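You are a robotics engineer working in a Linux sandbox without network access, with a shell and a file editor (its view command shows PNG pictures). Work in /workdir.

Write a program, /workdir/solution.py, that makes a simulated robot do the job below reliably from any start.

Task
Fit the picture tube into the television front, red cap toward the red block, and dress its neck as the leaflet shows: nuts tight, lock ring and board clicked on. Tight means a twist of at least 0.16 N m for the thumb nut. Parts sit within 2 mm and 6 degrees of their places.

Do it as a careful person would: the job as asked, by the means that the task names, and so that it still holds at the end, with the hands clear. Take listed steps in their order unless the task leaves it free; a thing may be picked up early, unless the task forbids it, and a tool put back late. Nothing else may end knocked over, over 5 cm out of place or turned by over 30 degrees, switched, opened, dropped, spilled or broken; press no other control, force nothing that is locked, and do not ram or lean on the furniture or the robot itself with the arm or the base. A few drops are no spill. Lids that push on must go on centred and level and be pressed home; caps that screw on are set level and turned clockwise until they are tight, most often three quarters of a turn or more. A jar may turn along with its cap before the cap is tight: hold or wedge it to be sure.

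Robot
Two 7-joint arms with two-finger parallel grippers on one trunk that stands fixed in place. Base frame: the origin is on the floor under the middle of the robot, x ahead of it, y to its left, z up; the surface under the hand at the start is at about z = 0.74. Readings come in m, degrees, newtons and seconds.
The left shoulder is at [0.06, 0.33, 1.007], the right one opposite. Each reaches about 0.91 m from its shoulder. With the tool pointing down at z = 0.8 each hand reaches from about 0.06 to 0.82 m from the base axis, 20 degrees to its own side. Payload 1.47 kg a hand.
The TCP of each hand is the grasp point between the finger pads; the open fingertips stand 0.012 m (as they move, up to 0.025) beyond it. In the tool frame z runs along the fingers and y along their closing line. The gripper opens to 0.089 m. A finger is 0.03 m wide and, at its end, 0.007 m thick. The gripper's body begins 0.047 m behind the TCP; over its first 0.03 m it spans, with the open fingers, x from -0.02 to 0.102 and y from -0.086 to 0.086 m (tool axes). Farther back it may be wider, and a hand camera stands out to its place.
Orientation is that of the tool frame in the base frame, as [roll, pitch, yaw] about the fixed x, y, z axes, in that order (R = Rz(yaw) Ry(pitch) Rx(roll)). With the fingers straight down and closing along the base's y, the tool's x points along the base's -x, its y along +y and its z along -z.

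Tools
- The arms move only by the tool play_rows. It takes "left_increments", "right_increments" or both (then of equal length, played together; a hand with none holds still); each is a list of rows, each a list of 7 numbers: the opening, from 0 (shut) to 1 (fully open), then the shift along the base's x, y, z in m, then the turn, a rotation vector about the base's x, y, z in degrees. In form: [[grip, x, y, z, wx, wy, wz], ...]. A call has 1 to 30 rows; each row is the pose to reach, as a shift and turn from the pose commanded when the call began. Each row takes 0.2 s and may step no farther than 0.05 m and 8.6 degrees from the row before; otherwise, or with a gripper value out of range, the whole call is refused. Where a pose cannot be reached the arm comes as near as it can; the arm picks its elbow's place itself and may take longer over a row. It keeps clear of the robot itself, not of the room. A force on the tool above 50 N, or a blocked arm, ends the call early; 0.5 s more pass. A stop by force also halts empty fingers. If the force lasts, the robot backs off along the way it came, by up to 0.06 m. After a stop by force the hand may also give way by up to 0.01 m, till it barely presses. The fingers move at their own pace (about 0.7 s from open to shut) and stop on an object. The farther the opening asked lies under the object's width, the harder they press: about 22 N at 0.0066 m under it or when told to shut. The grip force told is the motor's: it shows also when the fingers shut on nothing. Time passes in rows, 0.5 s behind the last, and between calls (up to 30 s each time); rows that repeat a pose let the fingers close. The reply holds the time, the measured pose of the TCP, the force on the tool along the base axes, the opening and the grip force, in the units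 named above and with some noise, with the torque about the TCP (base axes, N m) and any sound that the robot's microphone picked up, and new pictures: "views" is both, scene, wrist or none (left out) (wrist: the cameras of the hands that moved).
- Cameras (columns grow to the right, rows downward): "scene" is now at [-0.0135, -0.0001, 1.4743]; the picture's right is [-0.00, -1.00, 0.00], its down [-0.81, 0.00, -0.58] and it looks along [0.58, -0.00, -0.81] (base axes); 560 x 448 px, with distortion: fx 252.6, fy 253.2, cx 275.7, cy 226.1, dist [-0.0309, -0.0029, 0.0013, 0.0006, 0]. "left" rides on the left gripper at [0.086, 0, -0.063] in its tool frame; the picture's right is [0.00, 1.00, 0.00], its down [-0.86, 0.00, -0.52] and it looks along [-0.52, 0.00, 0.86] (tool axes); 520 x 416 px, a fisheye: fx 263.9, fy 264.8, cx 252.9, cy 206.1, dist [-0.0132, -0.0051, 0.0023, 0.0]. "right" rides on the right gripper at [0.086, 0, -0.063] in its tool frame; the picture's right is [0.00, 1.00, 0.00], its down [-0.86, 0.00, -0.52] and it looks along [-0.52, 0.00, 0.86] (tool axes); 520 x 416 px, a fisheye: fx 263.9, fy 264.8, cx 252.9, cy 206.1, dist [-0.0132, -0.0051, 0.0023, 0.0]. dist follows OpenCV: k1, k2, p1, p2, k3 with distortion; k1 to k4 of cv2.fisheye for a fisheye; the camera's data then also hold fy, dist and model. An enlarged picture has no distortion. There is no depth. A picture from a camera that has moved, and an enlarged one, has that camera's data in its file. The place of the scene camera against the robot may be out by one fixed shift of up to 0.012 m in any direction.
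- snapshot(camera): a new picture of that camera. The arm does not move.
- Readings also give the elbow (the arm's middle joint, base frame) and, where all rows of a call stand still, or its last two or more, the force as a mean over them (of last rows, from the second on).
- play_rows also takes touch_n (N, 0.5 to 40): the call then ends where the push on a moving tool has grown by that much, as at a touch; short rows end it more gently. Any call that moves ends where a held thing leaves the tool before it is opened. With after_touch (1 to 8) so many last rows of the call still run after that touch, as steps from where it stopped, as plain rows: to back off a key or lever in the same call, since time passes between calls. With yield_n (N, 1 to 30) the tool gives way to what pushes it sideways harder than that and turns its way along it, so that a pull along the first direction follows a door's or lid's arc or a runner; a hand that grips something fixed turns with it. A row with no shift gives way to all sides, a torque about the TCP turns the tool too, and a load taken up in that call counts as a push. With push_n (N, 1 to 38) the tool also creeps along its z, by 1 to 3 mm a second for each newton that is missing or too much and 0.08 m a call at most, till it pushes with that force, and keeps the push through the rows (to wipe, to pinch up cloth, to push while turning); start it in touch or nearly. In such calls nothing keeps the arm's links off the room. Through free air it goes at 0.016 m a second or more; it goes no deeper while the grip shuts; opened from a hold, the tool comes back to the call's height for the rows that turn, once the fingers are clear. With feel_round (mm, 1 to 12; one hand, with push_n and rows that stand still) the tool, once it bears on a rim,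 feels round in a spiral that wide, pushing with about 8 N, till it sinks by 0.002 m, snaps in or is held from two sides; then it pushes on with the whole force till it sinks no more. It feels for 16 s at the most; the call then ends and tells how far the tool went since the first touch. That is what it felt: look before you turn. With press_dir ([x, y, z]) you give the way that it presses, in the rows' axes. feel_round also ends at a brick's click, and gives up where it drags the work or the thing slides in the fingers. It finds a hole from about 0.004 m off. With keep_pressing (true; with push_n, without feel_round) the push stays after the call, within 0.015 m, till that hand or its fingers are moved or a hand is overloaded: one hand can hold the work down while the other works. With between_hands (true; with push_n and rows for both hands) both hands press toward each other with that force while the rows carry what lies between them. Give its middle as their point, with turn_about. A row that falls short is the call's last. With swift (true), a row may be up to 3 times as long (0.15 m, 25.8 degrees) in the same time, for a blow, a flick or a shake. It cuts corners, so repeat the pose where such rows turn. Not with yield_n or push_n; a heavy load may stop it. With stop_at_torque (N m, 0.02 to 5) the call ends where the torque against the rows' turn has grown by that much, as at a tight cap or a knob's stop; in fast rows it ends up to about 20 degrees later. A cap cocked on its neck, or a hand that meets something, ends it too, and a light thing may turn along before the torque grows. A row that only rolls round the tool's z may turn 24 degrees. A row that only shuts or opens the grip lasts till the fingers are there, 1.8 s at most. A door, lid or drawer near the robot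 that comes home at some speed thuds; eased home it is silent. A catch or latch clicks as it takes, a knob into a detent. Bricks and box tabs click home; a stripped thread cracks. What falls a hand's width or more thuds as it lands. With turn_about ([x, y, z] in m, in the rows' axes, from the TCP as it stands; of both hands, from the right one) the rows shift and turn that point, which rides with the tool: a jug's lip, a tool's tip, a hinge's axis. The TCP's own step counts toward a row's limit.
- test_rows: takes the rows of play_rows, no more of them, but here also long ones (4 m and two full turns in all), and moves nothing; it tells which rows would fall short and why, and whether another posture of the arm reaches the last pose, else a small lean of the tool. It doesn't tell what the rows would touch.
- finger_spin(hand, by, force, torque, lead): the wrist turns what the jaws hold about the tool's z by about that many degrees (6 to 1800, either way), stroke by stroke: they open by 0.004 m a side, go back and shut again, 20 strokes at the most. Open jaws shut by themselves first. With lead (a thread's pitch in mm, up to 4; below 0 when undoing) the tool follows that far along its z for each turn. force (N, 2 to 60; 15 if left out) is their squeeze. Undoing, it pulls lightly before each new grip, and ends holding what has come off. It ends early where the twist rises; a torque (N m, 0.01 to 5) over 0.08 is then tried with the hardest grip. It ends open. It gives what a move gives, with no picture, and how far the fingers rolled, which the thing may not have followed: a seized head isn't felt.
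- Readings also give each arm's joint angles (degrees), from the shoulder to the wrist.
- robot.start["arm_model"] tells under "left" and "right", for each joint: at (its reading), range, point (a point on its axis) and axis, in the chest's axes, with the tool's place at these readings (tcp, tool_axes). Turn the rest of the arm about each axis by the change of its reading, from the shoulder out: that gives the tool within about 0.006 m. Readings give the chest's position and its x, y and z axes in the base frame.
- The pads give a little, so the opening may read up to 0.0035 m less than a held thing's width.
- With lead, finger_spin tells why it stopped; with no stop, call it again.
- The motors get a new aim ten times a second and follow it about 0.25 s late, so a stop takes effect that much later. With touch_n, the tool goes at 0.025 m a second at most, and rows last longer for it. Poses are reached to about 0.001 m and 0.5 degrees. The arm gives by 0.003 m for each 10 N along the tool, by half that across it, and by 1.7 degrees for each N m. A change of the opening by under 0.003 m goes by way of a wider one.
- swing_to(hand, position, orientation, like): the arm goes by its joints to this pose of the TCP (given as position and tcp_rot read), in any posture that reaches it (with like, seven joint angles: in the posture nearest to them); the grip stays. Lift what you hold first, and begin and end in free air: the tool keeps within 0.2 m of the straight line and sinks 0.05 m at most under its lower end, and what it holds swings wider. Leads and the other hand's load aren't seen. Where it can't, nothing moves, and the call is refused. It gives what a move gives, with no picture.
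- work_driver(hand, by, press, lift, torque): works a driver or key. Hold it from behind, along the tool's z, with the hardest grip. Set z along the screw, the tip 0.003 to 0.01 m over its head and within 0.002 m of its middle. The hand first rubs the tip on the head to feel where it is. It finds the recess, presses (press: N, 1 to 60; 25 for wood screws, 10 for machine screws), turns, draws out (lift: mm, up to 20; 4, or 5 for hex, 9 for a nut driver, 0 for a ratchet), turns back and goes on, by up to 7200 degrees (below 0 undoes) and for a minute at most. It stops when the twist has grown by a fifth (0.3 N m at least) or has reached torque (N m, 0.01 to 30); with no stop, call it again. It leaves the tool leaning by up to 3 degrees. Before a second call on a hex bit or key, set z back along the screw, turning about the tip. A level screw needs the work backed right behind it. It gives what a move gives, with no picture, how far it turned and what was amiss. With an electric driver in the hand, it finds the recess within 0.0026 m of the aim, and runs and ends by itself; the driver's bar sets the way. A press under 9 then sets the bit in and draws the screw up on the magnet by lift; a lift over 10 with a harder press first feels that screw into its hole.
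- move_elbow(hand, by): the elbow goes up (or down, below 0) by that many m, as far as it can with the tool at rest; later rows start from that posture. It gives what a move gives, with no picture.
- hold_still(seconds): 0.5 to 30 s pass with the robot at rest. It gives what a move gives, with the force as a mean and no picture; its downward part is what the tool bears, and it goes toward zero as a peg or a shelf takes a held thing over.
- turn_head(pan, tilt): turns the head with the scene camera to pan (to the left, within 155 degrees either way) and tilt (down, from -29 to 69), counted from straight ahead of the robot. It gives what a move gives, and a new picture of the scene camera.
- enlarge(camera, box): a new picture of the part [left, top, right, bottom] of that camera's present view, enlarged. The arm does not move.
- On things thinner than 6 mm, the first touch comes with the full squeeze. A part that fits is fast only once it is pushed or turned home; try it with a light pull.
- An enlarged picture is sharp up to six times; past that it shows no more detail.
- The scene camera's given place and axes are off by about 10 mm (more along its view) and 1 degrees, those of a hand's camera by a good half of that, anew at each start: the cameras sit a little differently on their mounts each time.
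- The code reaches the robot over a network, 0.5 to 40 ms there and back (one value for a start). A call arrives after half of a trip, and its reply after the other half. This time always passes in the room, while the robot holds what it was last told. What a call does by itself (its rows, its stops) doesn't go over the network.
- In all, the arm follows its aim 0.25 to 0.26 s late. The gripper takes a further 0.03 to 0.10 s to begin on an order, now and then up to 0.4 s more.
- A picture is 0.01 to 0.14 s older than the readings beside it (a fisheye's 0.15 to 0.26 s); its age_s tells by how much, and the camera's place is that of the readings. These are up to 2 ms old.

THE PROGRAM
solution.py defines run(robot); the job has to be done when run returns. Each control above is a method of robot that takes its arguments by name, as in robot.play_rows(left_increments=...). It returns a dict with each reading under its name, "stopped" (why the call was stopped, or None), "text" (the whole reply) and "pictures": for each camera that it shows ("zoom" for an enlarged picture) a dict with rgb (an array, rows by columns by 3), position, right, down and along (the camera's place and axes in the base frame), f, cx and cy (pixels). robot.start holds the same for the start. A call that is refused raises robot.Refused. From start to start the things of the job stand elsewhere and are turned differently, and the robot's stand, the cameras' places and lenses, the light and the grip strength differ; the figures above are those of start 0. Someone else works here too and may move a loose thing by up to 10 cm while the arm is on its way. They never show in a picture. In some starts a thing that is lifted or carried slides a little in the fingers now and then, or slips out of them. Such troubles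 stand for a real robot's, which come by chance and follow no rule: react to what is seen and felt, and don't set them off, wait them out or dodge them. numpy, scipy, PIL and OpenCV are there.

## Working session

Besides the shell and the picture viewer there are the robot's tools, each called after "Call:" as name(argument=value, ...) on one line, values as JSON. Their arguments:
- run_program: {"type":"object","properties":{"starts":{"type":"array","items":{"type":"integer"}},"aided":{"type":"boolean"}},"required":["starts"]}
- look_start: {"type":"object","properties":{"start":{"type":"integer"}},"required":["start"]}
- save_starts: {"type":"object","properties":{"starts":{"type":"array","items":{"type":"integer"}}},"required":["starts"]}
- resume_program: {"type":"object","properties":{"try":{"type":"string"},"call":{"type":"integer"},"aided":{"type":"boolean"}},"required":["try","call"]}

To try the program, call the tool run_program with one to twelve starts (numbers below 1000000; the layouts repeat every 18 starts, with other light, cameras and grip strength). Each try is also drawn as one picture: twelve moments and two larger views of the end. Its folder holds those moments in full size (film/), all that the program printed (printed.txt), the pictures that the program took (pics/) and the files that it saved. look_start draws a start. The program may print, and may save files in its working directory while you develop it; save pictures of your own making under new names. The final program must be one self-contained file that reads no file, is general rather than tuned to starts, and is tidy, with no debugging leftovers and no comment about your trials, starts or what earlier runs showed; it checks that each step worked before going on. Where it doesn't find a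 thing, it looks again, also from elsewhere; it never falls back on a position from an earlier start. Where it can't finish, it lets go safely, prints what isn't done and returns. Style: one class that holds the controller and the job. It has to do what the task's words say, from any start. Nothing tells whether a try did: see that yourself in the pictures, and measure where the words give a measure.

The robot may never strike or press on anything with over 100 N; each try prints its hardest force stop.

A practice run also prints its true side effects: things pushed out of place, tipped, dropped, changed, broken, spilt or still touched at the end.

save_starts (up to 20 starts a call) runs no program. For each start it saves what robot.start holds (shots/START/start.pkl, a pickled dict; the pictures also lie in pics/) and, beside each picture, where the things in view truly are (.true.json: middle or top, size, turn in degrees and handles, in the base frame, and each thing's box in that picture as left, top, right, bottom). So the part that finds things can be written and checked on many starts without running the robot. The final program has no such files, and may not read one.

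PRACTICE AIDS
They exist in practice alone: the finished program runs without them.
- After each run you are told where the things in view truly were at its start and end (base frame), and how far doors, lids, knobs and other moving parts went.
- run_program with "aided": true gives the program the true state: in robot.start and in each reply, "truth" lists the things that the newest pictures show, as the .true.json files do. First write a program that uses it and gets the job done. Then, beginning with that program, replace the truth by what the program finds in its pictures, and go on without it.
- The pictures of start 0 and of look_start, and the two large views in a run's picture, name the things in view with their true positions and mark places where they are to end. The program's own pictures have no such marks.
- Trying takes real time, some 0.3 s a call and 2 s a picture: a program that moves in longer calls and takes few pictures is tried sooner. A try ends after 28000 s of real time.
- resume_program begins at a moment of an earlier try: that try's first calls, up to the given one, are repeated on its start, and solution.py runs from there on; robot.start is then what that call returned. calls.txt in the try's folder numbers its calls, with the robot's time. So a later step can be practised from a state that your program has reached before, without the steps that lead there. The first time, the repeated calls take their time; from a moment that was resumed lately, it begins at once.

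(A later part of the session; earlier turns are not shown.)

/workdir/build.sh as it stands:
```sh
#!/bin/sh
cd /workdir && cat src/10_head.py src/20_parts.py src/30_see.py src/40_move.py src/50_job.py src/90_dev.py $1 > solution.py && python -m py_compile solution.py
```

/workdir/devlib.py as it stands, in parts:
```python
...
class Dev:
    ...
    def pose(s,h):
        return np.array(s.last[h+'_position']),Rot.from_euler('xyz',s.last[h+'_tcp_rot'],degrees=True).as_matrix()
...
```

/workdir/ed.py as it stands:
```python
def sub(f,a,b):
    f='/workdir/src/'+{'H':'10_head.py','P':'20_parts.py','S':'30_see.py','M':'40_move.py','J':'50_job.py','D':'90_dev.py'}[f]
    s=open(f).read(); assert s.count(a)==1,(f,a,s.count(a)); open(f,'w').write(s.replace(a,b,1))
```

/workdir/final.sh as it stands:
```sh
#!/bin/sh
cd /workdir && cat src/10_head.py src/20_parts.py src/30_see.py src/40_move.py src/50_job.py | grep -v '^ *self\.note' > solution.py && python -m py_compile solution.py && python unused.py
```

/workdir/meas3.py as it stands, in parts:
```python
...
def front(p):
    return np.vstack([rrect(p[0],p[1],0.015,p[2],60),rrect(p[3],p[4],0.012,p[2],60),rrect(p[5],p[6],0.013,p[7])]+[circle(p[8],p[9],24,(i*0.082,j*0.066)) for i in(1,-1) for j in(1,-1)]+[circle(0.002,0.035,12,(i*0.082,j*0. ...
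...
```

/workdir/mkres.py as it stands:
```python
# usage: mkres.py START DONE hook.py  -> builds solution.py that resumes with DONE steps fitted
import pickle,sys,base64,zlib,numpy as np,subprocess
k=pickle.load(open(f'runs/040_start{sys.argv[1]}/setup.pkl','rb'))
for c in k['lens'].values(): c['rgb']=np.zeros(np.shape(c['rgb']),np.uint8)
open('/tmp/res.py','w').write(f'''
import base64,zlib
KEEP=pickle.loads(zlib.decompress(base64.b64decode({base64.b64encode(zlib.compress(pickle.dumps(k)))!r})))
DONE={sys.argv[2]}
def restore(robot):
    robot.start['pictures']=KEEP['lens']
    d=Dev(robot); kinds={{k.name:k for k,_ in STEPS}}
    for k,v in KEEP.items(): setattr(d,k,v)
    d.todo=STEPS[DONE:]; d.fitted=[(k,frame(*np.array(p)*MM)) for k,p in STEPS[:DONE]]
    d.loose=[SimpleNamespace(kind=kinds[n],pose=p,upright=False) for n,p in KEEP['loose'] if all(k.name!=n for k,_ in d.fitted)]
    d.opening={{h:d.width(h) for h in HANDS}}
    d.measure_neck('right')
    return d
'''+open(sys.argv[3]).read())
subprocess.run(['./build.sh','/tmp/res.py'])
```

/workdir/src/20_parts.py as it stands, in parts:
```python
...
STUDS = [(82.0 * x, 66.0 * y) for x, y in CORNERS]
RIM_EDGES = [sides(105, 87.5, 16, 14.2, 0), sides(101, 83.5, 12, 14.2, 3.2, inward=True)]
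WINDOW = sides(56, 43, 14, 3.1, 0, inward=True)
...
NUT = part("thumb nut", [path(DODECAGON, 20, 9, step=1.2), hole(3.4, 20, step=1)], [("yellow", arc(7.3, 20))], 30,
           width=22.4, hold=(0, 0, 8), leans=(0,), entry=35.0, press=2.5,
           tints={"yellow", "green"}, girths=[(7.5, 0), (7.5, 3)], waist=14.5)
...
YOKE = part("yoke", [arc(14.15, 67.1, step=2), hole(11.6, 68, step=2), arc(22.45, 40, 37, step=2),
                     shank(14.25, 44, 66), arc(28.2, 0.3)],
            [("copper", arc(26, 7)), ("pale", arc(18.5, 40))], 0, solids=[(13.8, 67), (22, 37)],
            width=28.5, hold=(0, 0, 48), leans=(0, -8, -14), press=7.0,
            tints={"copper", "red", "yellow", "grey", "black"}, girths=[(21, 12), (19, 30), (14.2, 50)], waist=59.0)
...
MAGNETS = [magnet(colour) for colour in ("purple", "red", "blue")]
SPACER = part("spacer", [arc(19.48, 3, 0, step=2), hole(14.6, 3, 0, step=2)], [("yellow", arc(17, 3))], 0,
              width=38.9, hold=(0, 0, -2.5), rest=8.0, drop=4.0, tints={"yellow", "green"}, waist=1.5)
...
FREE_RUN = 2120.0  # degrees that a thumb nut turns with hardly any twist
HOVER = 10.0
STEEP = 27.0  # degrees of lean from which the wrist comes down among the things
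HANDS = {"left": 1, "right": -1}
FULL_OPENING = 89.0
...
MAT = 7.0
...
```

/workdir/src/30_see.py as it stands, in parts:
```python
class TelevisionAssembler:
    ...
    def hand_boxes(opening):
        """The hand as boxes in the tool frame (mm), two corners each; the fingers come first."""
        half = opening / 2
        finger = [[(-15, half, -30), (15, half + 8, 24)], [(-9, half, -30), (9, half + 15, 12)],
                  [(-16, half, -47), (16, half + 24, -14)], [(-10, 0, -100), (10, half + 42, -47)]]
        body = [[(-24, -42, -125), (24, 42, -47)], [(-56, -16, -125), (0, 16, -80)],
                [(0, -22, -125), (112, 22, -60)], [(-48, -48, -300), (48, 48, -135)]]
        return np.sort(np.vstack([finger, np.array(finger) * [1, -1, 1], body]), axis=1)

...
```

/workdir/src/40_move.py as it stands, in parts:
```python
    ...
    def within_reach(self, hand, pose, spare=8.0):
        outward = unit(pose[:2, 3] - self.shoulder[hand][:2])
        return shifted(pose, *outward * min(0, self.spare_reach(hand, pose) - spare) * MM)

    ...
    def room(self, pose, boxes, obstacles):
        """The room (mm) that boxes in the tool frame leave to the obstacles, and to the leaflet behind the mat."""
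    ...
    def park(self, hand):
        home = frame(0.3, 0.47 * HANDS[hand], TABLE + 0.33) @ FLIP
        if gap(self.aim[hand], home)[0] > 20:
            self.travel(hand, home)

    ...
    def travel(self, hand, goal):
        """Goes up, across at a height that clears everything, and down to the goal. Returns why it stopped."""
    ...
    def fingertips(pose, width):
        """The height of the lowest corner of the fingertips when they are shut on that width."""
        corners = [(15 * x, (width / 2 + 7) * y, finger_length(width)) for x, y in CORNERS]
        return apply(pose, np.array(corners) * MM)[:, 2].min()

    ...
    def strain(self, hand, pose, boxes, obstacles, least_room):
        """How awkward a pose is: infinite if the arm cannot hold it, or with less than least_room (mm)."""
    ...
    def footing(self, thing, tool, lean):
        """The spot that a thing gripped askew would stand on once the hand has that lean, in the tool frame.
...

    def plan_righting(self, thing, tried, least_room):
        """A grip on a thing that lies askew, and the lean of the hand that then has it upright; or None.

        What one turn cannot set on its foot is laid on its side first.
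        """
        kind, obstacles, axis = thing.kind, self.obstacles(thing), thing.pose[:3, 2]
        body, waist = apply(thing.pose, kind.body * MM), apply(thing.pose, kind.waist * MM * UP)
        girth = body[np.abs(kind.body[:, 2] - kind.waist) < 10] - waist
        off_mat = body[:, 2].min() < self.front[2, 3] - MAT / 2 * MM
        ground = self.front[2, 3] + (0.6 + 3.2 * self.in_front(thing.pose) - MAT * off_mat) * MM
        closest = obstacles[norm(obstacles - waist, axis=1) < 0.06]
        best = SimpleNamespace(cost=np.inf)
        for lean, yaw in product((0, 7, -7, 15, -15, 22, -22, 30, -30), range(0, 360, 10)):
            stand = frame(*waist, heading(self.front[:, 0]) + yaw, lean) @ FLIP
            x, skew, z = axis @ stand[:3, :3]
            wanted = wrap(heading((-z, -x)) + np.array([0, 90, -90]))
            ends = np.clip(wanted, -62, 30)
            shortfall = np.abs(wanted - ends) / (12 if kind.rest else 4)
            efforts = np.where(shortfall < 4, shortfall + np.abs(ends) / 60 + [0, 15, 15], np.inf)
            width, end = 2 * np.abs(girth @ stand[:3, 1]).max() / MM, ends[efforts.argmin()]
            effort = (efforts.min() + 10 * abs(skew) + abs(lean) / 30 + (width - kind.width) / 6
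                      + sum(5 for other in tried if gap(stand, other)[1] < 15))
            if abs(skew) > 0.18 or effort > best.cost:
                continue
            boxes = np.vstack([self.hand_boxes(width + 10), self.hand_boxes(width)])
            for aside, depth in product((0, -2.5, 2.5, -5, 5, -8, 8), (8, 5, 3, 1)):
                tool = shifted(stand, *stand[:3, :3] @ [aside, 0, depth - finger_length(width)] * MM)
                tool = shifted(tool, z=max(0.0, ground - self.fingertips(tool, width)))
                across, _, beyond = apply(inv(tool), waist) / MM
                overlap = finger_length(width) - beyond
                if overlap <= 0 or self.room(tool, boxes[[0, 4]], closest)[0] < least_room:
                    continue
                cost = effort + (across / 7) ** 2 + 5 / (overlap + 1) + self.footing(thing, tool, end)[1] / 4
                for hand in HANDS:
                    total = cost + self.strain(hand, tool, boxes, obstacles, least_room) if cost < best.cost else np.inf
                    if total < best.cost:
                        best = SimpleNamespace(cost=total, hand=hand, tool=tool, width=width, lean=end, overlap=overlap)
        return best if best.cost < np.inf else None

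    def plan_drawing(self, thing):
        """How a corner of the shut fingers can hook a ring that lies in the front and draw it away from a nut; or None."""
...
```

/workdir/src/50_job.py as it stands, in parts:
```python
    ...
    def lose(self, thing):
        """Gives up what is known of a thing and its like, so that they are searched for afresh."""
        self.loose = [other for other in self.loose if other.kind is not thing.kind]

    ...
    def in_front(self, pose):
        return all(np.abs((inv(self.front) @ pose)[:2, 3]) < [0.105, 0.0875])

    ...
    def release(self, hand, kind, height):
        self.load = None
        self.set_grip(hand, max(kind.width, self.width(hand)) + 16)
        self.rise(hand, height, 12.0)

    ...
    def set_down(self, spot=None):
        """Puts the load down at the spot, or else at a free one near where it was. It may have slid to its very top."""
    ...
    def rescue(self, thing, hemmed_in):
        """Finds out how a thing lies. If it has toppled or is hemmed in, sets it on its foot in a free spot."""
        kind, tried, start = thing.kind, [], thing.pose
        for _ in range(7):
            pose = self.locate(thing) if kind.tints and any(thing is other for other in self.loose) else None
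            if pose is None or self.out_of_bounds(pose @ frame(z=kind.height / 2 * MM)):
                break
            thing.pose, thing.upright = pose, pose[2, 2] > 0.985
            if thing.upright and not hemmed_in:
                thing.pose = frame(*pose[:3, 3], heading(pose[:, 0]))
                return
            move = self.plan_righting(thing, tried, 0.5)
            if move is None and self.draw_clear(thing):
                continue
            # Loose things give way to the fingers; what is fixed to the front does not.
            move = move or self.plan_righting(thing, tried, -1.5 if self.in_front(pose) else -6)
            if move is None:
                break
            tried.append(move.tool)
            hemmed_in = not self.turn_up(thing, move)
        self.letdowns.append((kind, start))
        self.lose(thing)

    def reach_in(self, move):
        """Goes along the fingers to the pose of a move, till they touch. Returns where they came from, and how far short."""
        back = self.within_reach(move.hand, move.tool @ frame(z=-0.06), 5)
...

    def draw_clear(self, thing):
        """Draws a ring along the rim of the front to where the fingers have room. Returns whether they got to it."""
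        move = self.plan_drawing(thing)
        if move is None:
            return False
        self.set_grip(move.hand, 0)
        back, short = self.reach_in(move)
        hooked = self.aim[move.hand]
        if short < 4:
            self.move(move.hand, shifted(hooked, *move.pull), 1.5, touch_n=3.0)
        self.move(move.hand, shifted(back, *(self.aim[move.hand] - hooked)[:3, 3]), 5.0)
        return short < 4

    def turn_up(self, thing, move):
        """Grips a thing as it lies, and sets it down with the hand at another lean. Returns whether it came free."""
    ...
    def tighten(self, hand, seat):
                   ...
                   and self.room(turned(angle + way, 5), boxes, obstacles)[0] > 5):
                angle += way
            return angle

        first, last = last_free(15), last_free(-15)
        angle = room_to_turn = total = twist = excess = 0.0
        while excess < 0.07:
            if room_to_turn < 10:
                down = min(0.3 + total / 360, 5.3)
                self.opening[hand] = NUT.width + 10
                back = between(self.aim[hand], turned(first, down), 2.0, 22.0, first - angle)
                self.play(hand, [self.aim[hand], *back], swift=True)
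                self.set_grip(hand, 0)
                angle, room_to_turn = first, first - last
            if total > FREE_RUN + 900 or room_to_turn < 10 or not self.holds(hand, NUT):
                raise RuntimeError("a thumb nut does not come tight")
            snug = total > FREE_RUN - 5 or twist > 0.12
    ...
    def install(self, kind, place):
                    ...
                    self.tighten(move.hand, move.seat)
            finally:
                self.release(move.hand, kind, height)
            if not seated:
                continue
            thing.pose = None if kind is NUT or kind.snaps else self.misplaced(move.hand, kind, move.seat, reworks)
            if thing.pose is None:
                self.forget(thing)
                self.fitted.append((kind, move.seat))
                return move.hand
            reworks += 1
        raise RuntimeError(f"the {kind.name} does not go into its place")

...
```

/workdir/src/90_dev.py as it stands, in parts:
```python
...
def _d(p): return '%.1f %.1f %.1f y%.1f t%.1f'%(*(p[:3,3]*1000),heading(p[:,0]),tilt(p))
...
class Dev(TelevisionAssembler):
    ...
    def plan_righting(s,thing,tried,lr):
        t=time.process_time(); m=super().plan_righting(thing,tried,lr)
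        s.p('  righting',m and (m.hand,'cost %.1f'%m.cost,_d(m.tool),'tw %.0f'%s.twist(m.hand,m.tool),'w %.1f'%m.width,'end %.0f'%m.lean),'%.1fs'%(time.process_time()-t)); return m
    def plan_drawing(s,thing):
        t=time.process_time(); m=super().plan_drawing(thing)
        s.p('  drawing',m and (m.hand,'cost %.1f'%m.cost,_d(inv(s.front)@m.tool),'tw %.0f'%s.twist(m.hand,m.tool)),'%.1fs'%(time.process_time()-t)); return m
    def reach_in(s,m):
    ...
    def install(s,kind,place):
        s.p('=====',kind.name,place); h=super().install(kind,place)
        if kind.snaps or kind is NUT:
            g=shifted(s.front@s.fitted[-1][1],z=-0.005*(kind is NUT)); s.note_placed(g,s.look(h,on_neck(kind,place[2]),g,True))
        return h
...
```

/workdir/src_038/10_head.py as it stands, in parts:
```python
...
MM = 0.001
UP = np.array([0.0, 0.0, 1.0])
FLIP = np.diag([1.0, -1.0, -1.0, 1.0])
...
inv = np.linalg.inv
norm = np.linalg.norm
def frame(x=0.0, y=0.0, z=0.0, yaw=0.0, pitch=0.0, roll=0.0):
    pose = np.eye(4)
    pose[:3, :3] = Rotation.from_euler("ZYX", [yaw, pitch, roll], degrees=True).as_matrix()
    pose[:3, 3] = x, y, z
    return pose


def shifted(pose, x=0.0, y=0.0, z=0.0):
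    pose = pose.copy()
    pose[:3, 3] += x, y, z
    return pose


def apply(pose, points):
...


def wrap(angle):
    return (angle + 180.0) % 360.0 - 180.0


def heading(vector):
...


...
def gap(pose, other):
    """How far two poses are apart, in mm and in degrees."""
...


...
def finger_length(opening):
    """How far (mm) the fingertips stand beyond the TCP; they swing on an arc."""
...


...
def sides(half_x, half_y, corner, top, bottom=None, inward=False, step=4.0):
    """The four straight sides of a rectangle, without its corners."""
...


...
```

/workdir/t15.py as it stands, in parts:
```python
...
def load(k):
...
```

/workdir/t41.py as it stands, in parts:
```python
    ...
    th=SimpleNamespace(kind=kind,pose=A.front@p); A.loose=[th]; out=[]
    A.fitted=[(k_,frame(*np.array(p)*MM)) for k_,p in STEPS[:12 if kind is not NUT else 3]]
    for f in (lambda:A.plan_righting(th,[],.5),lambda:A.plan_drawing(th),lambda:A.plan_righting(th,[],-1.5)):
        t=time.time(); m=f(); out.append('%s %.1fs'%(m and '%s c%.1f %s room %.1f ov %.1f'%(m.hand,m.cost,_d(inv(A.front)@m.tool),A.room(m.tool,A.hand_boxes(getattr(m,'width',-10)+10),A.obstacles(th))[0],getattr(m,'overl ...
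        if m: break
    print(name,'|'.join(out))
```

View /workdir/pics/m.png

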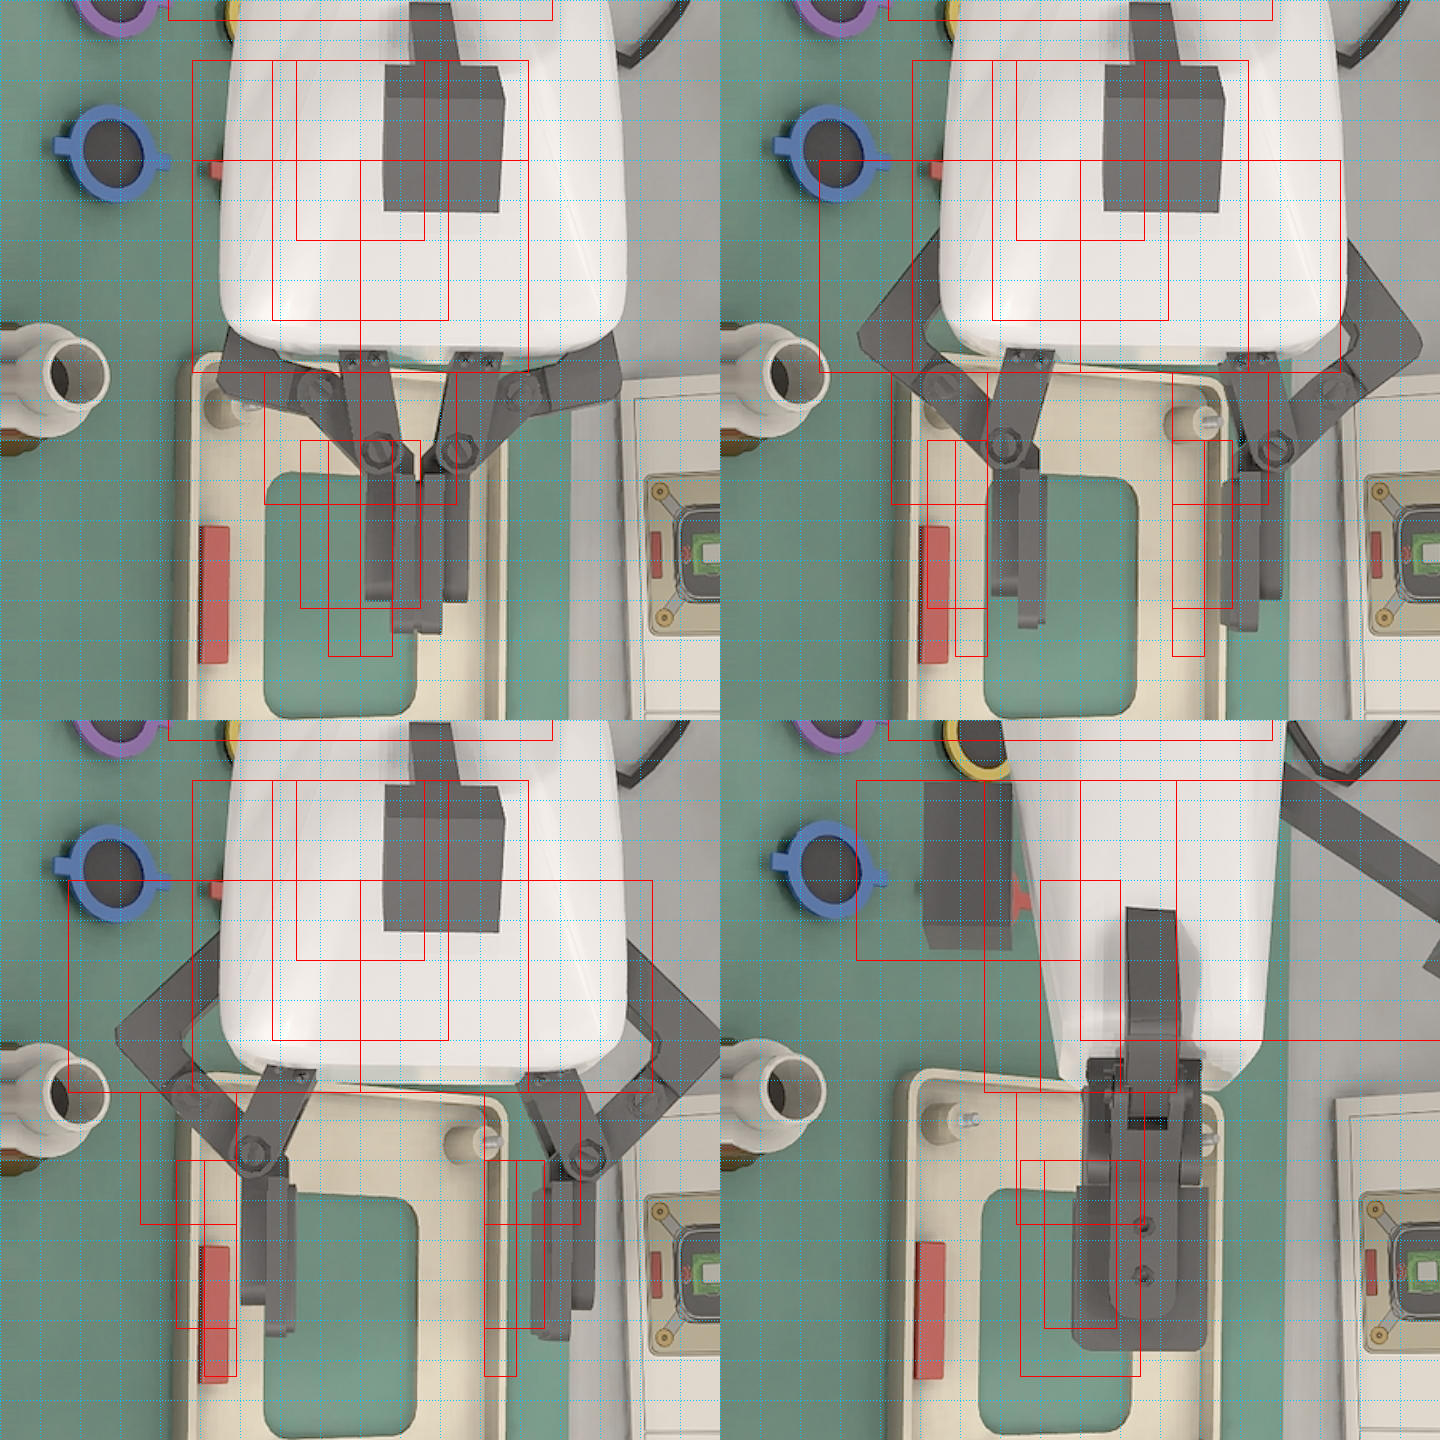

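```bash
cd /workdir && cat > e.py <<'E'
from ed import sub
sub('S','(16, half + 24, -14)]','(16, half + 24, -24)]')
sub('S','[(-24, -42, -125), (24, 42, -47)]','[(-24, -47, -125), (24, 47, -47)]')
sub('P','''HOVER = 10.0''','''NUT_TRAVEL = 5.0
HOVER = 10.0''')
sub('P','''RIM_EDGES = [sides(105, 87.5, 16, 14.2, 0),''','''HALF_FRONT = np.array([105.0, 87.5])
RIM_EDGES = [sides(*HALF_FRONT, 16, 14.2, 0),''')
sub('J','< [0.105, 0.0875])','< HALF_FRONT * MM)')
sub('J','down = min(0.3 + total / 360, 5.3)','down = 0.3 + min(total / 360, NUT_TRAVEL)')
sub('J','self.fitted.append((kind, move.seat))','self.fitted.append((kind, shifted(move.seat, z=-NUT_TRAVEL * MM * (kind is NUT))))')
sub('D','g=shifted(s.front@s.fitted[-1][1],z=-0.005*(kind is NUT))','g=s.front@s.fitted[-1][1]')
sub('D','''def plan_drawing(s,thing):
        t=time.process_time(); m=super().plan_drawing(thing)''','''def plan_drawing(s,thing,tried):
        t=time.process_time(); m=super().plan_drawing(thing,tried)''')
sub('D',"""'cost %.1f'%m.cost,_d(m.tool),""","""'cost %.1f'%m.cost,_d(inv(s.front)@m.tool),""")
s=open('src/40_move.py').read()
a=s.index('    def plan_righting(')
s=s[:a]+'''    def plan_righting(self, thing, tried, least_room):
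        """A grip on a thing that lies askew, and the lean of the hand that then has it upright; or None.

        What one turn cannot set on its foot is laid on its side first.
        From the cramped front a thing may also be taken out just as it lies.
        """
        kind, obstacles, cramped = thing.kind, self.obstacles(thing), self.in_front(thing.pose)
        body, waist = apply(thing.pose, kind.body * MM), apply(thing.pose, kind.waist * MM * UP)
        girth, closest = body[np.abs(kind.body[:, 2] - kind.waist) < 10], obstacles[norm(obstacles - waist, axis=1) < 0.06]
        off_mat = body[:, 2].min() < self.front[2, 3] - MAT / 2 * MM
        ground = self.front[2, 3] + (3.4 if cramped else 0.6 - MAT * off_mat) * MM
        best = SimpleNamespace(cost=np.inf)
        for lean, yaw in product((0, 3, -3, 8, -8, 15, -15, 22, -22, 30, -30), range(0, 360, 10)):
            stand = frame(*waist, heading(self.front[:, 0]) + yaw, lean) @ FLIP
            x, skew, z = thing.pose[:3, 2] @ stand[:3, :3]
            wanted = wrap(heading((-z, -x)) + np.array([0, 90, -90]))
            ends = np.clip(wanted, -62, 30)
            shortfall = np.abs(wanted - ends) / (12 if kind.rest else 4)
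            efforts = np.where(shortfall < 4, shortfall + np.abs(ends) / 60 + [0, 15, 15], np.inf)
            square = abs(skew) < 0.18
            end, effort = (ends[efforts.argmin()], efforts.min() + 10 * abs(skew)) if square else (lean, 20 + abs(skew))
            width = 2 * np.abs(((girth if square else body) - waist) @ stand[:3, 1]).max() / MM
            effort += abs(lean) / 30 + (width - kind.width) / 6 + sum(5 for other in tried if gap(stand, other)[1] < 15)
            if not (square or cramped) or effort > best.cost or width + 10 > FULL_OPENING:
                continue
            boxes = np.vstack([self.hand_boxes(width + 10), self.hand_boxes(width)])
            for aside, depth in product((0, -2.5, 2.5, -5, 5, -8, 8), (8, 5, 3, 1)):
                tool = shifted(stand, *stand[:3, :3] @ [aside, 0, depth - finger_length(width)] * MM)
                tool = shifted(tool, z=max(0.0, ground - self.fingertips(tool, width)))
                across, _, beyond = apply(inv(tool), waist) / MM
                overlap = finger_length(width) - beyond
                cost = effort + (across / 7) ** 2 + 5 / (overlap + 1) if overlap > 0 else np.inf
                if cost >= best.cost or self.room(tool, boxes[[0, 4]], closest)[0] < least_room:
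                    continue
                cost += self.footing(thing, tool, end)[1] / 4
                for hand in HANDS:
                    total = cost + self.strain(hand, tool, boxes, obstacles, least_room)
                    if total < best.cost:
                        best = SimpleNamespace(cost=total, hand=hand, tool=tool, width=width, lean=end, overlap=overlap)
        return best if best.cost < np.inf else None

    def plan_drawing(self, thing, tried):
        """How a corner of the shut fingers can hook a ring that lies in the front, and draw it clear; or None.

        The way leads along the rim, away from the nut, or else out over the rim if the ring leans on that.
        """
        kind, obstacles, boxes = thing.kind, self.obstacles(thing), self.hand_boxes(0)
        place = apply(inv(self.front) @ thing.pose, kind.height / 2 * MM * UP) / MM
        to_rim, outward = HALF_FRONT - np.abs(place[:2]), np.diag(np.sign(place))
        across, along = np.argsort(to_rim)
        if kind in (NUT, YOKE) or to_rim[across] < 0 or place[2] > 25:
            return None
        draws = [(-outward[along], min(45, abs(place[along]) + 5), place[2] + kind.height / 2 - 3.5)] * int(abs(place[along]) > 5)
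        draws += [(outward[across], to_rim[across] + 16, 15.2)] * int(place[2] - kind.height / 2 > 8)
        moves = []
        for (way, length, height), hand, yaw, lean, roll, aside in product(
                draws, HANDS, (0, 180), (22, 34), (0, -10, 10, -20, 20), (0, -3, 3)):
            corner = self.front @ frame(*place[:2] * MM, height * MM, heading(way)) @ frame(6 * MM, aside * MM)
            tool = corner @ frame(pitch=lean, roll=roll) @ frame(-15 * MM, 0, finger_length(0) * MM, yaw) @ FLIP
            pull = corner[:3, 0] * length * MM
            cost = max(self.strain(hand, shifted(tool, *share * pull), boxes, obstacles, -1) for share in (0, 0.5, 1))
            cost += abs(roll) / 20 + abs(aside) / 10 + sum(5 for other in tried if other[:2, 2] @ pull[:2] < -0.3 * length * MM)
            moves.append(SimpleNamespace(cost=cost, hand=hand, tool=tool, pull=pull))
        return min((move for move in moves if move.cost < np.inf), key=lambda move: move.cost, default=None)
'''
open('src/40_move.py','w').write(s)
sub('J','''            move = self.plan_righting(thing, tried, 0.5)
            if move is None and self.draw_clear(thing):
                continue
            # Loose things give way to the fingers; what is fixed to the front does not.
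            move = move or self.plan_righting(thing, tried, -1.5 if self.in_front(pose) else -6)
            if move is None:
                break
            tried.append(move.tool)
            hemmed_in = not self.turn_up(thing, move)
''','''            # Loose things give way to the fingers; what is fixed to the front does not.
            grip = self.plan_righting(thing, tried, 0.5) or self.plan_righting(thing, tried, -1.5 if self.in_front(pose) else -6)
            move = min(filter(None, (grip, self.plan_drawing(thing, tried))), key=lambda move: move.cost, default=None)
            if move is None:
                break
            tried.append(move.tool)
            if move is grip:
                hemmed_in = not self.turn_up(thing, move)
            else:
                self.draw_clear(move)
''')
sub('J','''    def draw_clear(self, thing):
        """Draws a ring along the rim of the front to where the fingers have room. Returns whether they got to it."""
        move = self.plan_drawing(thing)
        if move is None:
            return False
''','''    def draw_clear(self, move):
        """Hooks a ring that lies in the front, and draws it to where the fingers have room."""
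''')
sub('J','''5.0)
        return short < 4
''','''5.0)
''')
sub('M','cost += abs(roll) / 20 +','cost += 10 + abs(roll) / 20 +')
sub('J','''            if thing.upright and not hemmed_in:
''','''            if thing.upright and not hemmed_in and not (self.in_front(pose) and pose[2, 3] < self.front[2, 3] + 0.02):
''')
E
python e.py && ./final.sh && sed -i 's/A.plan_drawing(th)/A.plan_drawing(th,[])/; s/        if m: break//; s/frame(\*np.array(p)\*MM)) for k_,p in STEPS\[:12 if/frame(*np.array(p)*MM-.005*UP*(k_ is NUT))) for k_,p in STEPS[:12 if/' t41.py && sed -i 's/,lambda:A.plan_righting(th,\[\],-1.5))/)/; s/lambda:A.plan_righting(th,\[\],.5)/lambda:A.plan_righting(th,[],.5) or A.plan_righting(th,[],-1.5)/' t41.py && python t41.py
```

```text
1560 lines, longest 133
{'television front': 444, 'picture tube': 621, 'thumb nut': 20, 'coil': 178, 'yoke': 206, 'purple ring': 56, 'red ring': 56, 'blue ring': 56, 'spacer': 52, 'lock ring': 56, 'board': 93} 1845
rim near nut None 3.9s|left c13.3 97.2 -37.0 43.1 y-0.0 t34.0 room 4.3 ov 0.0 0.8s
rim middle left c11.7 89.9 -8.0 32.5 y0.0 t22.0 room 0.6 ov 3.0 1.3s|right c13.1 87.4 -1.3 38.3 y90.0 t34.0 room 5.6 ov 0.0 0.8s
flat near nut None 1.4s|right c14.7 84.0 -33.1 30.2 y90.0 t22.0 room 0.8 ov 0.0 0.3s
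flat mid left c9.2 83.5 -6.0 25.1 y-0.0 t0.0 room -0.3 ov 1.3 4.0s|right c14.0 81.0 -5.1 30.2 y90.0 t22.0 room 2.0 ov 0.0 0.3s
flat mid right c10.1 -86.0 -6.0 24.6 y180.0 t0.0 room -0.0 ov 1.3 3.0s|left c14.0 -81.0 -5.1 30.2 y90.0 t22.0 room 1.9 ov 0.0 0.1s
spacer nut None 1.4s|left c15.3 85.1 31.5 30.3 y90.0 t35.3 room -0.4 ov 0.0 0.3s
spacer mid left c8.0 84.7 10.0 27.4 y-0.0 t3.0 room 1.8 ov 0.4 1.1s|right c14.0 81.0 9.1 30.2 y90.0 t22.0 room 2.0 ov 0.0 0.3s
lock nut None 2.6s|left c15.3 86.1 31.5 40.2 y90.0 t35.3 room -0.4 ov 0.0 0.3s
lock mid left c5.0 84.5 10.0 26.8 y-0.0 t0.0 room 1.2 ov 6.3 2.8s|right c13.0 85.0 9.1 40.1 y90.0 t22.0 room 6.0 ov 0.0 0.3s
y rim nut None 2.6s|left c15.1 49.2 76.6 35.5 y-0.0 t24.1 room 1.2 ov 0.0 0.4s
y rim mid left c11.3 15.0 69.6 28.8 y90.0 t8.0 room 0.7 ov 3.0 1.0s|left c13.8 14.2 73.6 35.5 y-0.0 t24.1 room 4.5 ov 0.0 0.4s
y rim mid2 left c9.6 15.0 69.2 32.9 y90.0 t8.0 room 1.7 ov 3.0 0.8s|left c14.4 14.1 74.4 37.9 y-0.0 t22.0 room 1.1 ov 0.0 0.4s
-y rim nut None 3.2s|right c13.9 47.0 -78.2 43.1 y90.0 t34.0 room 3.2 ov 0.0 0.7s
block left c13.4 19.2 -87.0 30.6 y-50.0 t22.0 room 0.8 ov 3.0 1.6s|right c14.5 10.0 -82.7 43.1 y90.0 t34.0 room 0.6 ov 0.0 0.8s
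y band left c13.1 15.0 73.4 34.0 y90.0 t22.0 room 1.2 ov 3.0 1.1s|left c13.8 14.6 77.0 40.3 y-0.0 t29.4 room 5.8 ov 0.0 0.4s
y band nut None 3.0s|left c14.8 42.1 77.0 40.9 y-0.0 t38.8 room 3.1 ov 0.0 0.4s
funnel left c10.4 57.9 7.6 67.3 y20.0 t8.0 room 1.2 ov 3.0 6.5s|None 0.0s
round nut left c4.2 82.0 66.0 44.6 y30.0 t0.0 room 6.4 ov 3.0 27.7s|None 0.4s
nut None 2.8s|None 0.0s
nut left c8.5 92.5 -0.0 31.9 y0.0 t30.0 room 1.2 ov 5.3 0.7s|None 0.0s
```

```bash
cd /workdir && sed -i 's/frame(\*np.array(p)\*MM)) for k,p/frame(*np.array(p)*MM-.005*UP*(k is NUT))) for k,p/' mkres.py && cat > x12.py <<'E'
def run(robot):
    d=restore(robot); loc,find=d.locate,d.find; lim=[0]; rnd=np.random.default_rng(SEED)
    def limited(f):
        def g(*a):
            if d.state['t']>lim[0]: raise RuntimeError('enough')
            return f(*a)
        return g
    d.locate,d.find=limited(loc),limited(find)
    def fetch(kind):
        t0=d.state['t']; lim[0]=t0+200
        place=next(p for k,p in d.todo if k is kind)
        try: m=d.fetch(kind,[frame(*np.array(place)*MM,yaw) for yaw in range(0,360,kind.fits)]); d.p('##### GOT',kind.name,'%.0f s'%(d.state['t']-t0)); return m
        except RuntimeError as e: d.p('##### FAILED',kind.name,e)
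    try:
        for kind,n in PLAN:
            m=fetch(kind)
            for i in range(n):
                if not m: break
                while True:
                    p=rnd.uniform(-1,1,2)*[98,80]
                    if norm(p)>45: break
                h=m.hand; th=d.load.thing
                goal=frame(*apply(d.front,np.r_[p,HEIGHT+24]*MM),heading((m.goal@m.grip)[:,0])+rnd.uniform(-20,20))@FLIP
                d.travel(h,d.within_reach(h,goal)); d.p('DROP',kind.name,np.round(p)); d.release(h,kind,d.aim[h][2,3]); d.lose(th); d.searches=0
                m=fetch(kind)
            if m: d.set_down()
            d.searches=0
    except Exception: traceback.print_exc()
    for h in HANDS: d.park(h)
SEED=1; HEIGHT=200; PLAN=[(MAGNETS[1],3),(SPACER,2)]
E
python mkres.py 140 10 x12.py
```

```text
(no output)
```

Call:
resume_program(try="039_start140", call=483, aided=true)

```text
start 140: the program ran to its end; ended at 1489 s after 191 calls; force stops 0; side effects: none; picture: runs/043_start140/film.png
truly, at the start (base frame, m): television front middle [0.51, 0.075, 0.764], turned -90.0 degrees; picture tube middle [0.53, 0.335, 0.839], turned -90.0 degrees; degaussing coil middle [0.609, -0.364, 0.754], turned 157.0 degrees; deflection yoke middle [0.644, -0.212, 0.781], turned 96.0 degrees; purple magnet ring middle [0.385, -0.18, 0.756], turned 0.0 degrees; purple magnet ring middle [0.46, -0.25, 0.756], turned 0.0 degrees; red magnet ring middle [0.46, -0.11, 0.756], turned 0.0 degrees; red magnet ring middle [0.385, -0.25, 0.756], turned 0.0 degrees; blue magnet ring middle [0.46, -0.32, 0.756], turned 0.0 degrees; blue magnet ring middle [0.385, -0.11, 0.756], turned 0.0 degrees; spacer ring middle [0.46, -0.18, 0.756], turned -90.0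 degrees; thumb nut middle [0.384, 0.425, 0.757], turned -90.0 degrees; thumb nut middle [0.371, 0.344, 0.757], turned 0.0 degrees; thumb nut middle [0.385, 0.305, 0.757], turned -90.0 degrees; thumb nut middle [0.385, 0.234, 0.757], turned -33.0 degrees; lock ring middle [0.385, -0.32, 0.753], turned -90.0 degrees
truly, at the end (base frame, m): television front middle [0.51, 0.073, 0.764], turned -91.0 degrees; picture tube middle [0.509, 0.074, 0.843], turned -91.0 degrees; degaussing coil middle [0.512, 0.075, 0.789], turned -91.0 degrees; deflection yoke middle [0.509, 0.074, 0.859], turned 101.0 degrees; purple magnet ring middle [0.509, 0.074, 0.866], turned 89.0 degrees; red magnet ring middle [0.481, -0.086, 0.753], turned -43.0 degrees; red magnet ring middle [0.508, 0.074, 0.872], turned 89.0 degrees; blue magnet ring middle [0.46, -0.32, 0.756], turned 0.0 degrees; blue magnet ring middle [0.385, -0.11, 0.756], turned 0.0 degrees; thumb nut middle [0.443, -0.008, 0.783], turned 170.0 degrees; thumb nut middle [0.445, 0.156, 0.783], turned -33.0 degrees; thumb nut middle [0.575, -0.01, 0.783], turned -131.0 degrees; thumb nut middle [0.577, 0.154, 0.783], turned -67.0 degrees; lock ring middle [0.385, -0.32, 0.753], turned -90.0 degrees; neck board middle [0.489, 0.475, 0.76], turned -90.0 degrees
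```

```bash
cd /workdir; grep -v "elbow\|see#\|^ *[0-9.]* plan" runs/043_start140/log.txt | cut -c1-170
```

```text
1006.6 neck [[-0.62, -1.15, 0.0], [-1.14, -1.1, 0.0]]
1013.3   search red ring 1.19 475 -18 | 0.83 441 77 | 0.71 463 -330 | 0.71 385 -114 | 0.68 463 -186 | 0.57 437 120
1031.8   TRI#4 red ring 0.81 472.1 -17.2 757.9 y-161.4 t22.1 local (91.11 -36.54 11.28 y-70.5 t22.1) slant 22 low 3.6
1031.8     coloured 0.89
1031.8   righting None 1.4s
1031.8   righting ('left', 'cost 33.5', '100.9 -27.8 29.5 y40.0 t30.0', 'tw -11', 'w 52.7', 'end 30') 2.2s
1031.8   drawing ('left', 'cost 13.3', '97.3 -36.5 43.1 y-0.0 t34.0', 'tw -50') 0.8s
1060.7   short 0.6 overlap 0.0
1093.8   TRI#8 red ring 0.96 472.3 -35.5 758.3 y17.8 t35.8 local (109.33 -36.19 11.76 y108.6 t35.8) slant 36 low -0.2
1093.8     coloured 1.00
1093.8   righting None 0.3s
1093.8   righting ('right', 'cost 11.2', '119.6 -37.8 29.4 y170.0 t30.0', 'tw 44', 'w 49.4', 'end 5') 10.1s
1093.8   drawing None 0.0s
1119.5   short 3.8 overlap 3.0
1145.9   TRI#11 red ring 0.93 494.5 -38.4 757.4 y33.2 t30.1 local (111.92 -13.92 10.82 y124.0 t30.1) slant 30 low 0.6
1145.9     coloured 1.00
1145.9   righting ('left', 'cost 9.5', '125.4 -13.9 28.9 y0.0 t15.0', 'tw -50', 'w 45.9', 'end -15') 0.6s
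1145.9   drawing None 0.0s
1169.7   short 2.9 overlap 3.0
1199.5   TRI#14 red ring 0.97 479.5 -40.0 756.9 y39.4 t27.3 local (113.78 -28.95 10.32 y130.2 t27.3) slant 27 low 0.9
1199.5     coloured 1.00
1199.5   righting ('right', 'cost 8.1', '127.3 -28.9 28.8 y-180.0 t15.0', 'tw 56', 'w 42.9', 'end 12') 0.7s
1199.5   drawing None 0.0s
1215.6   short 1.2 overlap 3.0
1222.4   set_down w 42.9
1233.8   set down at 481.4 -86.0 746.6 y0.0 t0.0 tw -30 tilt 12 [-107.1, -33.2, 129.5, 111.3, 34.0, 63.3, 4.7]
1233.8 ##### FAILED red ring enough
1249.0 ##### GOT spacer 15 s
1253.3 DROP spacer [ 2. 72.]
1262.3   search spacer 0.93 493 580 | 0.77 483 635 | 0.73 481 606 | 0.70 530 626 | 0.70 481 -90 | 0.69 515 601
1278.5   TRI#18 spacer 0.98 501.2 586.5 751.2 y18.7 t36.6 local (-513.04 -16.47 4.57 y109.5 t36.6) slant 37 low -7.0
1278.5     coloured 1.00
1278.5   righting ('left', 'cost 3.2', '-502.2 -18.4 23.4 y170.0 t30.0', 'tw 50', 'w 39.0', 'end 7') 0.4s
1278.5   drawing None 0.0s
1294.4   short 1.2 overlap 3.0
1324.0   TRI#21 spacer 0.99 502.3 588.6 750.7 y-166.9 t35.1 local (-515.12 -15.41 4.12 y-76.1 t35.1) slant 35 low -7.1
1324.0     coloured 1.00
1324.0   righting ('left', 'cost 3.3', '-504.3 -13.5 22.9 y-170.0 t30.0', 'tw 70', 'w 39.0', 'end 5') 0.6s
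1324.0   drawing None 0.0s
1339.4   short 1.5 overlap 3.0
1365.6   TRI#24 spacer 1.00 501.8 588.8 750.3 y117.9 t33.3 local (-515.30 -15.94 3.71 y-151.2 t33.3) slant 33 low -7.0
1365.6     coloured 1.00
1365.6   righting ('left', 'cost 3.3', '-506.9 -8.9 22.5 y40.0 t30.0', 'tw -80', 'w 39.1', 'end -3') 0.6s
1365.6   drawing None 0.0s
1385.2   short 1.3 overlap 3.0
1411.5   TRI#27 spacer 1.00 501.7 589.1 750.4 y-78.6 t33.6 local (-515.65 -15.98 3.79 y12.3 t33.6) slant 34 low -7.0
1411.5     coloured 1.00
1411.5   righting ('left', 'cost 3.2', '-506.2 -10.5 22.6 y-150.0 t30.0', 'tw 90', 'w 39.0', 'end 4') 0.6s
1411.5   drawing None 0.0s
1426.5   short 1.7 overlap 3.0
1457.1   TRI#30 spacer 1.00 502.3 589.0 750.1 y-18.2 t10.5 local (-515.50 -15.47 3.56 y72.7 t10.5) slant 11 low 0.0
1457.1     coloured 1.00
1457.1   righting ('left', 'cost 2.4', '-513.3 -13.7 25.8 y40.0 t8.0', 'tw -81', 'w 39.0', 'end -3') 0.6s
1457.1   drawing None 0.0s
1476.9   short 1.5 overlap 2.4
1482.6 ##### FAILED spacer enough
```

```bash
cd /workdir && grep -A3 "touch_n': 3.0" runs/043_start140/moves.txt | sed 's/ J [-0-9 ]*//; s/M \[[^]]*\]//' | cut -c1-220; python off2.py 390 043_start140:8-11,14,18-21,24,27,30
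```

```text
1060.7 left n42 {'touch_n': 3.0} at 472.5 -23.5 789.5 y-90.7 t34.0 err [ 0.5 -0.1 -0.2] F [-0.7, -0.1, -0.7]  w 0.0
1065.6 left n22 {'touch_n': 3.0} at 471.4 -53.8 789.9 y-90.7 t34.0 err [-0.2  0.1  0.2] F [-0.1, -0.2, -0.7]  w 0.0
1068.7 left n13  at 471.4 -87.5 839.1 y-90.7 t34.0 err [ 0.3 -0.1 -0.3] F [0.1, 0.0, 0.1]  w 0.0
1071.7 left n12  at 471.4 -87.3 1070.9 y-91.0 t0.2 err [0.3 0.1 0.9] F [0.1, 0.6, 0.6]  w 0.0
1076.0 left n19  at 299.7 471.0 1070.0 y0.0 t0.1 err [-0.3  1.   0. ] F [0.0, 0.3, 0.8]  w 0.0
--
1119.5 right n43 {'touch_n': 3.0} at 470.7 -47.1 779.5 y79.5 t29.5 err [ 0.2 -1.4  3.5] F [0.0, -0.2, -0.3]  w 59.4stopped in row 12 (right hand): the force on the tool changed by as much as was asked; the commanded pose
1121.3 right n3  at 470.7 -48.7 781.9 y79.4 t29.9 err [ 0.  -1.6  2.4] F [-1.5, -4.5, 7.3]  w 0.1
1123.4 right n1  at 470.5 -49.0 782.1 y79.4 t29.7 err [-0.2 -1.9  2.6] F [0.7, 0.2, -0.4]  w 59.1
1126.7 right n13  at 464.7 -74.9 827.3 y79.4 t30.3 err [-0.1  0.2 -0.7] F [0.0, -0.4, 0.0]  w 59.1
--
1169.7 left n42 {'touch_n': 3.0} at 494.3 -51.6 778.3 y-90.7 t15.0 err [0.  0.3 2.8] F [0.4, -0.3, 1.3]  w 55.8stopped in row 12 (left hand): the force on the tool changed by as much as was asked; the commanded pose now 
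1171.2 left n3  at 496.2 -54.1 782.6 y-90.8 t14.6 err [ 1.9 -2.5  4.3] F [2.2, -3.7, 4.9]  w 0.0
1172.7 left n1  at 495.8 -54.3 781.7 y-90.8 t14.7 err [ 1.5 -2.7  3.4] F [-0.4, -0.6, -0.6]  w 55.9
1175.8 left n13  at 494.5 -67.0 832.8 y-90.9 t14.7 err [ 0.4  0.4 -0.6] F [-0.7, -0.4, 0.3]  w 55.9
--
1215.6 right n42 {'touch_n': 3.0} at 479.1 -53.0 774.3 y89.2 t15.2 err [-0.2  0.6 -1.1] F [-0.9, 0.6, -0.1]  w 52.7
1216.9 right n3  at 479.1 -53.0 774.5 y89.2 t15.2 err [-0.2  0.6 -0.9] F [-0.2, 0.2, -1.0]  w 42.9
1222.4 right n25 {'touch_n': 8.0} at 479.3 -68.8 832.1 y89.2 t15.2 err [ 0.3  0.3 -1.2] F [-0.2, 0.0, -0.2]  w 42.9
1228.2 right n22  at 477.1 -86.7 796.1 y-0.1 t12.3 err [-0.4 -0.4 -1.2] F [0.3, -0.2, 0.0]  w 42.9
1230.9 right n21 {'touch_n': 3.0} at 478.0 -85.8 779.1 y-0.1 t12.3 err [ 0.5  0.5 10.8] F [0.7, 0.2, -0.1]  w 42.9stopped in row 11 (right hand): the force on the tool changed by as much as was asked; the commanded pose 
1231.8 right n1  at 478.0 -85.8 779.1 y-0.1 t12.3 err [0. 0. 0.] F [0.3, 0.2, 1.0]  w 58.4
1233.8 right n7  at 477.7 -86.0 812.1 y-0.1 t12.3 err [-0.3 -0.2  0. ] F [0.8, 0.0, 1.2]  w 58.4
1237.2 right n9  at 460.8 -185.9 806.3 y0.4 t0.1 err [-0.6 -0.   0.1] F [0.2, 0.1, 0.4]  w 54.4
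--
1294.4 left n43 {'touch_n': 3.0} at 500.1 575.8 770.6 y79.4 t29.9 err [1.  0.1 0.7] F [-0.4, 0.1, -0.1]  w 48.6
1300.3 left n3  at 500.1 575.7 770.9 y79.4 t29.9 err [1. 0. 1.] F [0.2, -0.9, 0.6]  w 2.3
1301.4 left n1  at 500.0 575.6 770.1 y79.3 t29.8 err [ 0.9 -0.1  0.2] F [0.6, -0.3, 0.8]  w 49.0
1304.7 left n14  at 494.2 546.1 822.2 y79.3 t29.8 err [ 0.7 -0.1  0.3] F [0.1, 0.4, -0.7]  w 49.0
--
1339.4 left n43 {'touch_n': 3.0} at 505.3 577.0 769.3 y99.3 t30.0 err [ 1.3 -0.7 -0.2] F [-0.5, -0.7, 0.0]  w 48.6
1341.5 left n3  at 505.4 577.1 769.6 y99.3 t30.0 err [ 1.4 -0.6  0.1] F [-0.5, 0.6, 0.1]  w 2.7
1342.6 left n1  at 505.3 577.1 769.6 y99.3 t30.0 err [ 1.3 -0.6  0.1] F [-0.1, -0.3, -0.2]  w 48.7
1345.9 left n14  at 509.6 547.9 821.8 y99.3 t30.0 err [ 0.8 -0.2  0.3] F [0.7, 0.2, 0.3]  w 48.7
--
1385.2 left n42 {'touch_n': 3.0} at 509.6 579.8 769.8 y-50.7 t30.1 err [ 1.  -0.4  0.7] F [1.0, 0.3, -0.3]  w 48.8
1391.1 left n3  at 509.9 580.1 770.3 y-50.6 t30.1 err [ 1.3 -0.1  1.2] F [0.2, -0.7, 2.9]  w 2.9
1392.2 left n1  at 509.8 579.8 769.3 y-50.6 t30.1 err [ 1.2 -0.4  0.2] F [0.4, 0.2, 0.9]  w 49.7
1395.3 left n13  at 529.2 556.1 821.7 y-50.6 t30.1 err [ 1.6 -0.9  0.6] F [0.0, -0.5, 1.2]  w 49.7
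--
1426.5 left n43 {'touch_n': 3.0} at 508.6 578.8 769.6 y119.5 t29.9 err [ 1.5 -0.8  0.4] F [0.3, 0.5, 0.5]  w 48.4
1432.4 left n3  at 508.6 579.4 770.4 y119.5 t29.9 err [ 1.5 -0.2  1.2] F [0.3, -0.2, 1.9]  w 2.9
1433.5 left n1  at 508.3 579.4 769.5 y119.3 t30.2 err [ 1.2 -0.2  0.3] F [-0.3, -0.9, -0.7]  w 48.6
1436.8 left n14  at 522.8 553.2 821.8 y119.3 t30.2 err [ 1.1 -0.2  0.6] F [0.3, 0.9, -0.5]  w 48.6
--
1476.9 left n42 {'touch_n': 3.0} at 505.2 586.5 773.2 y-50.5 t7.8 err [ 1.2 -0.3  0.9] F [-0.5, -0.3, 0.1]  w 48.5
1478.4 left n3  at 505.2 586.5 773.2 y-50.5 t7.8 err [ 1.2 -0.3  0.9] F [-0.3, -0.1, 0.0]  w 2.0
1479.5 left n1  at 505.2 586.5 773.2 y-50.5 t7.8 err [ 1.2 -0.3  0.9] F [0.6, -0.3, -0.6]  w 49.0
1482.6 left n13  at 510.7 579.9 831.9 y-50.5 t7.8 err [ 1.4 -0.4  0.1] F [-0.1, 0.0, -0.5]  w 49.0
```

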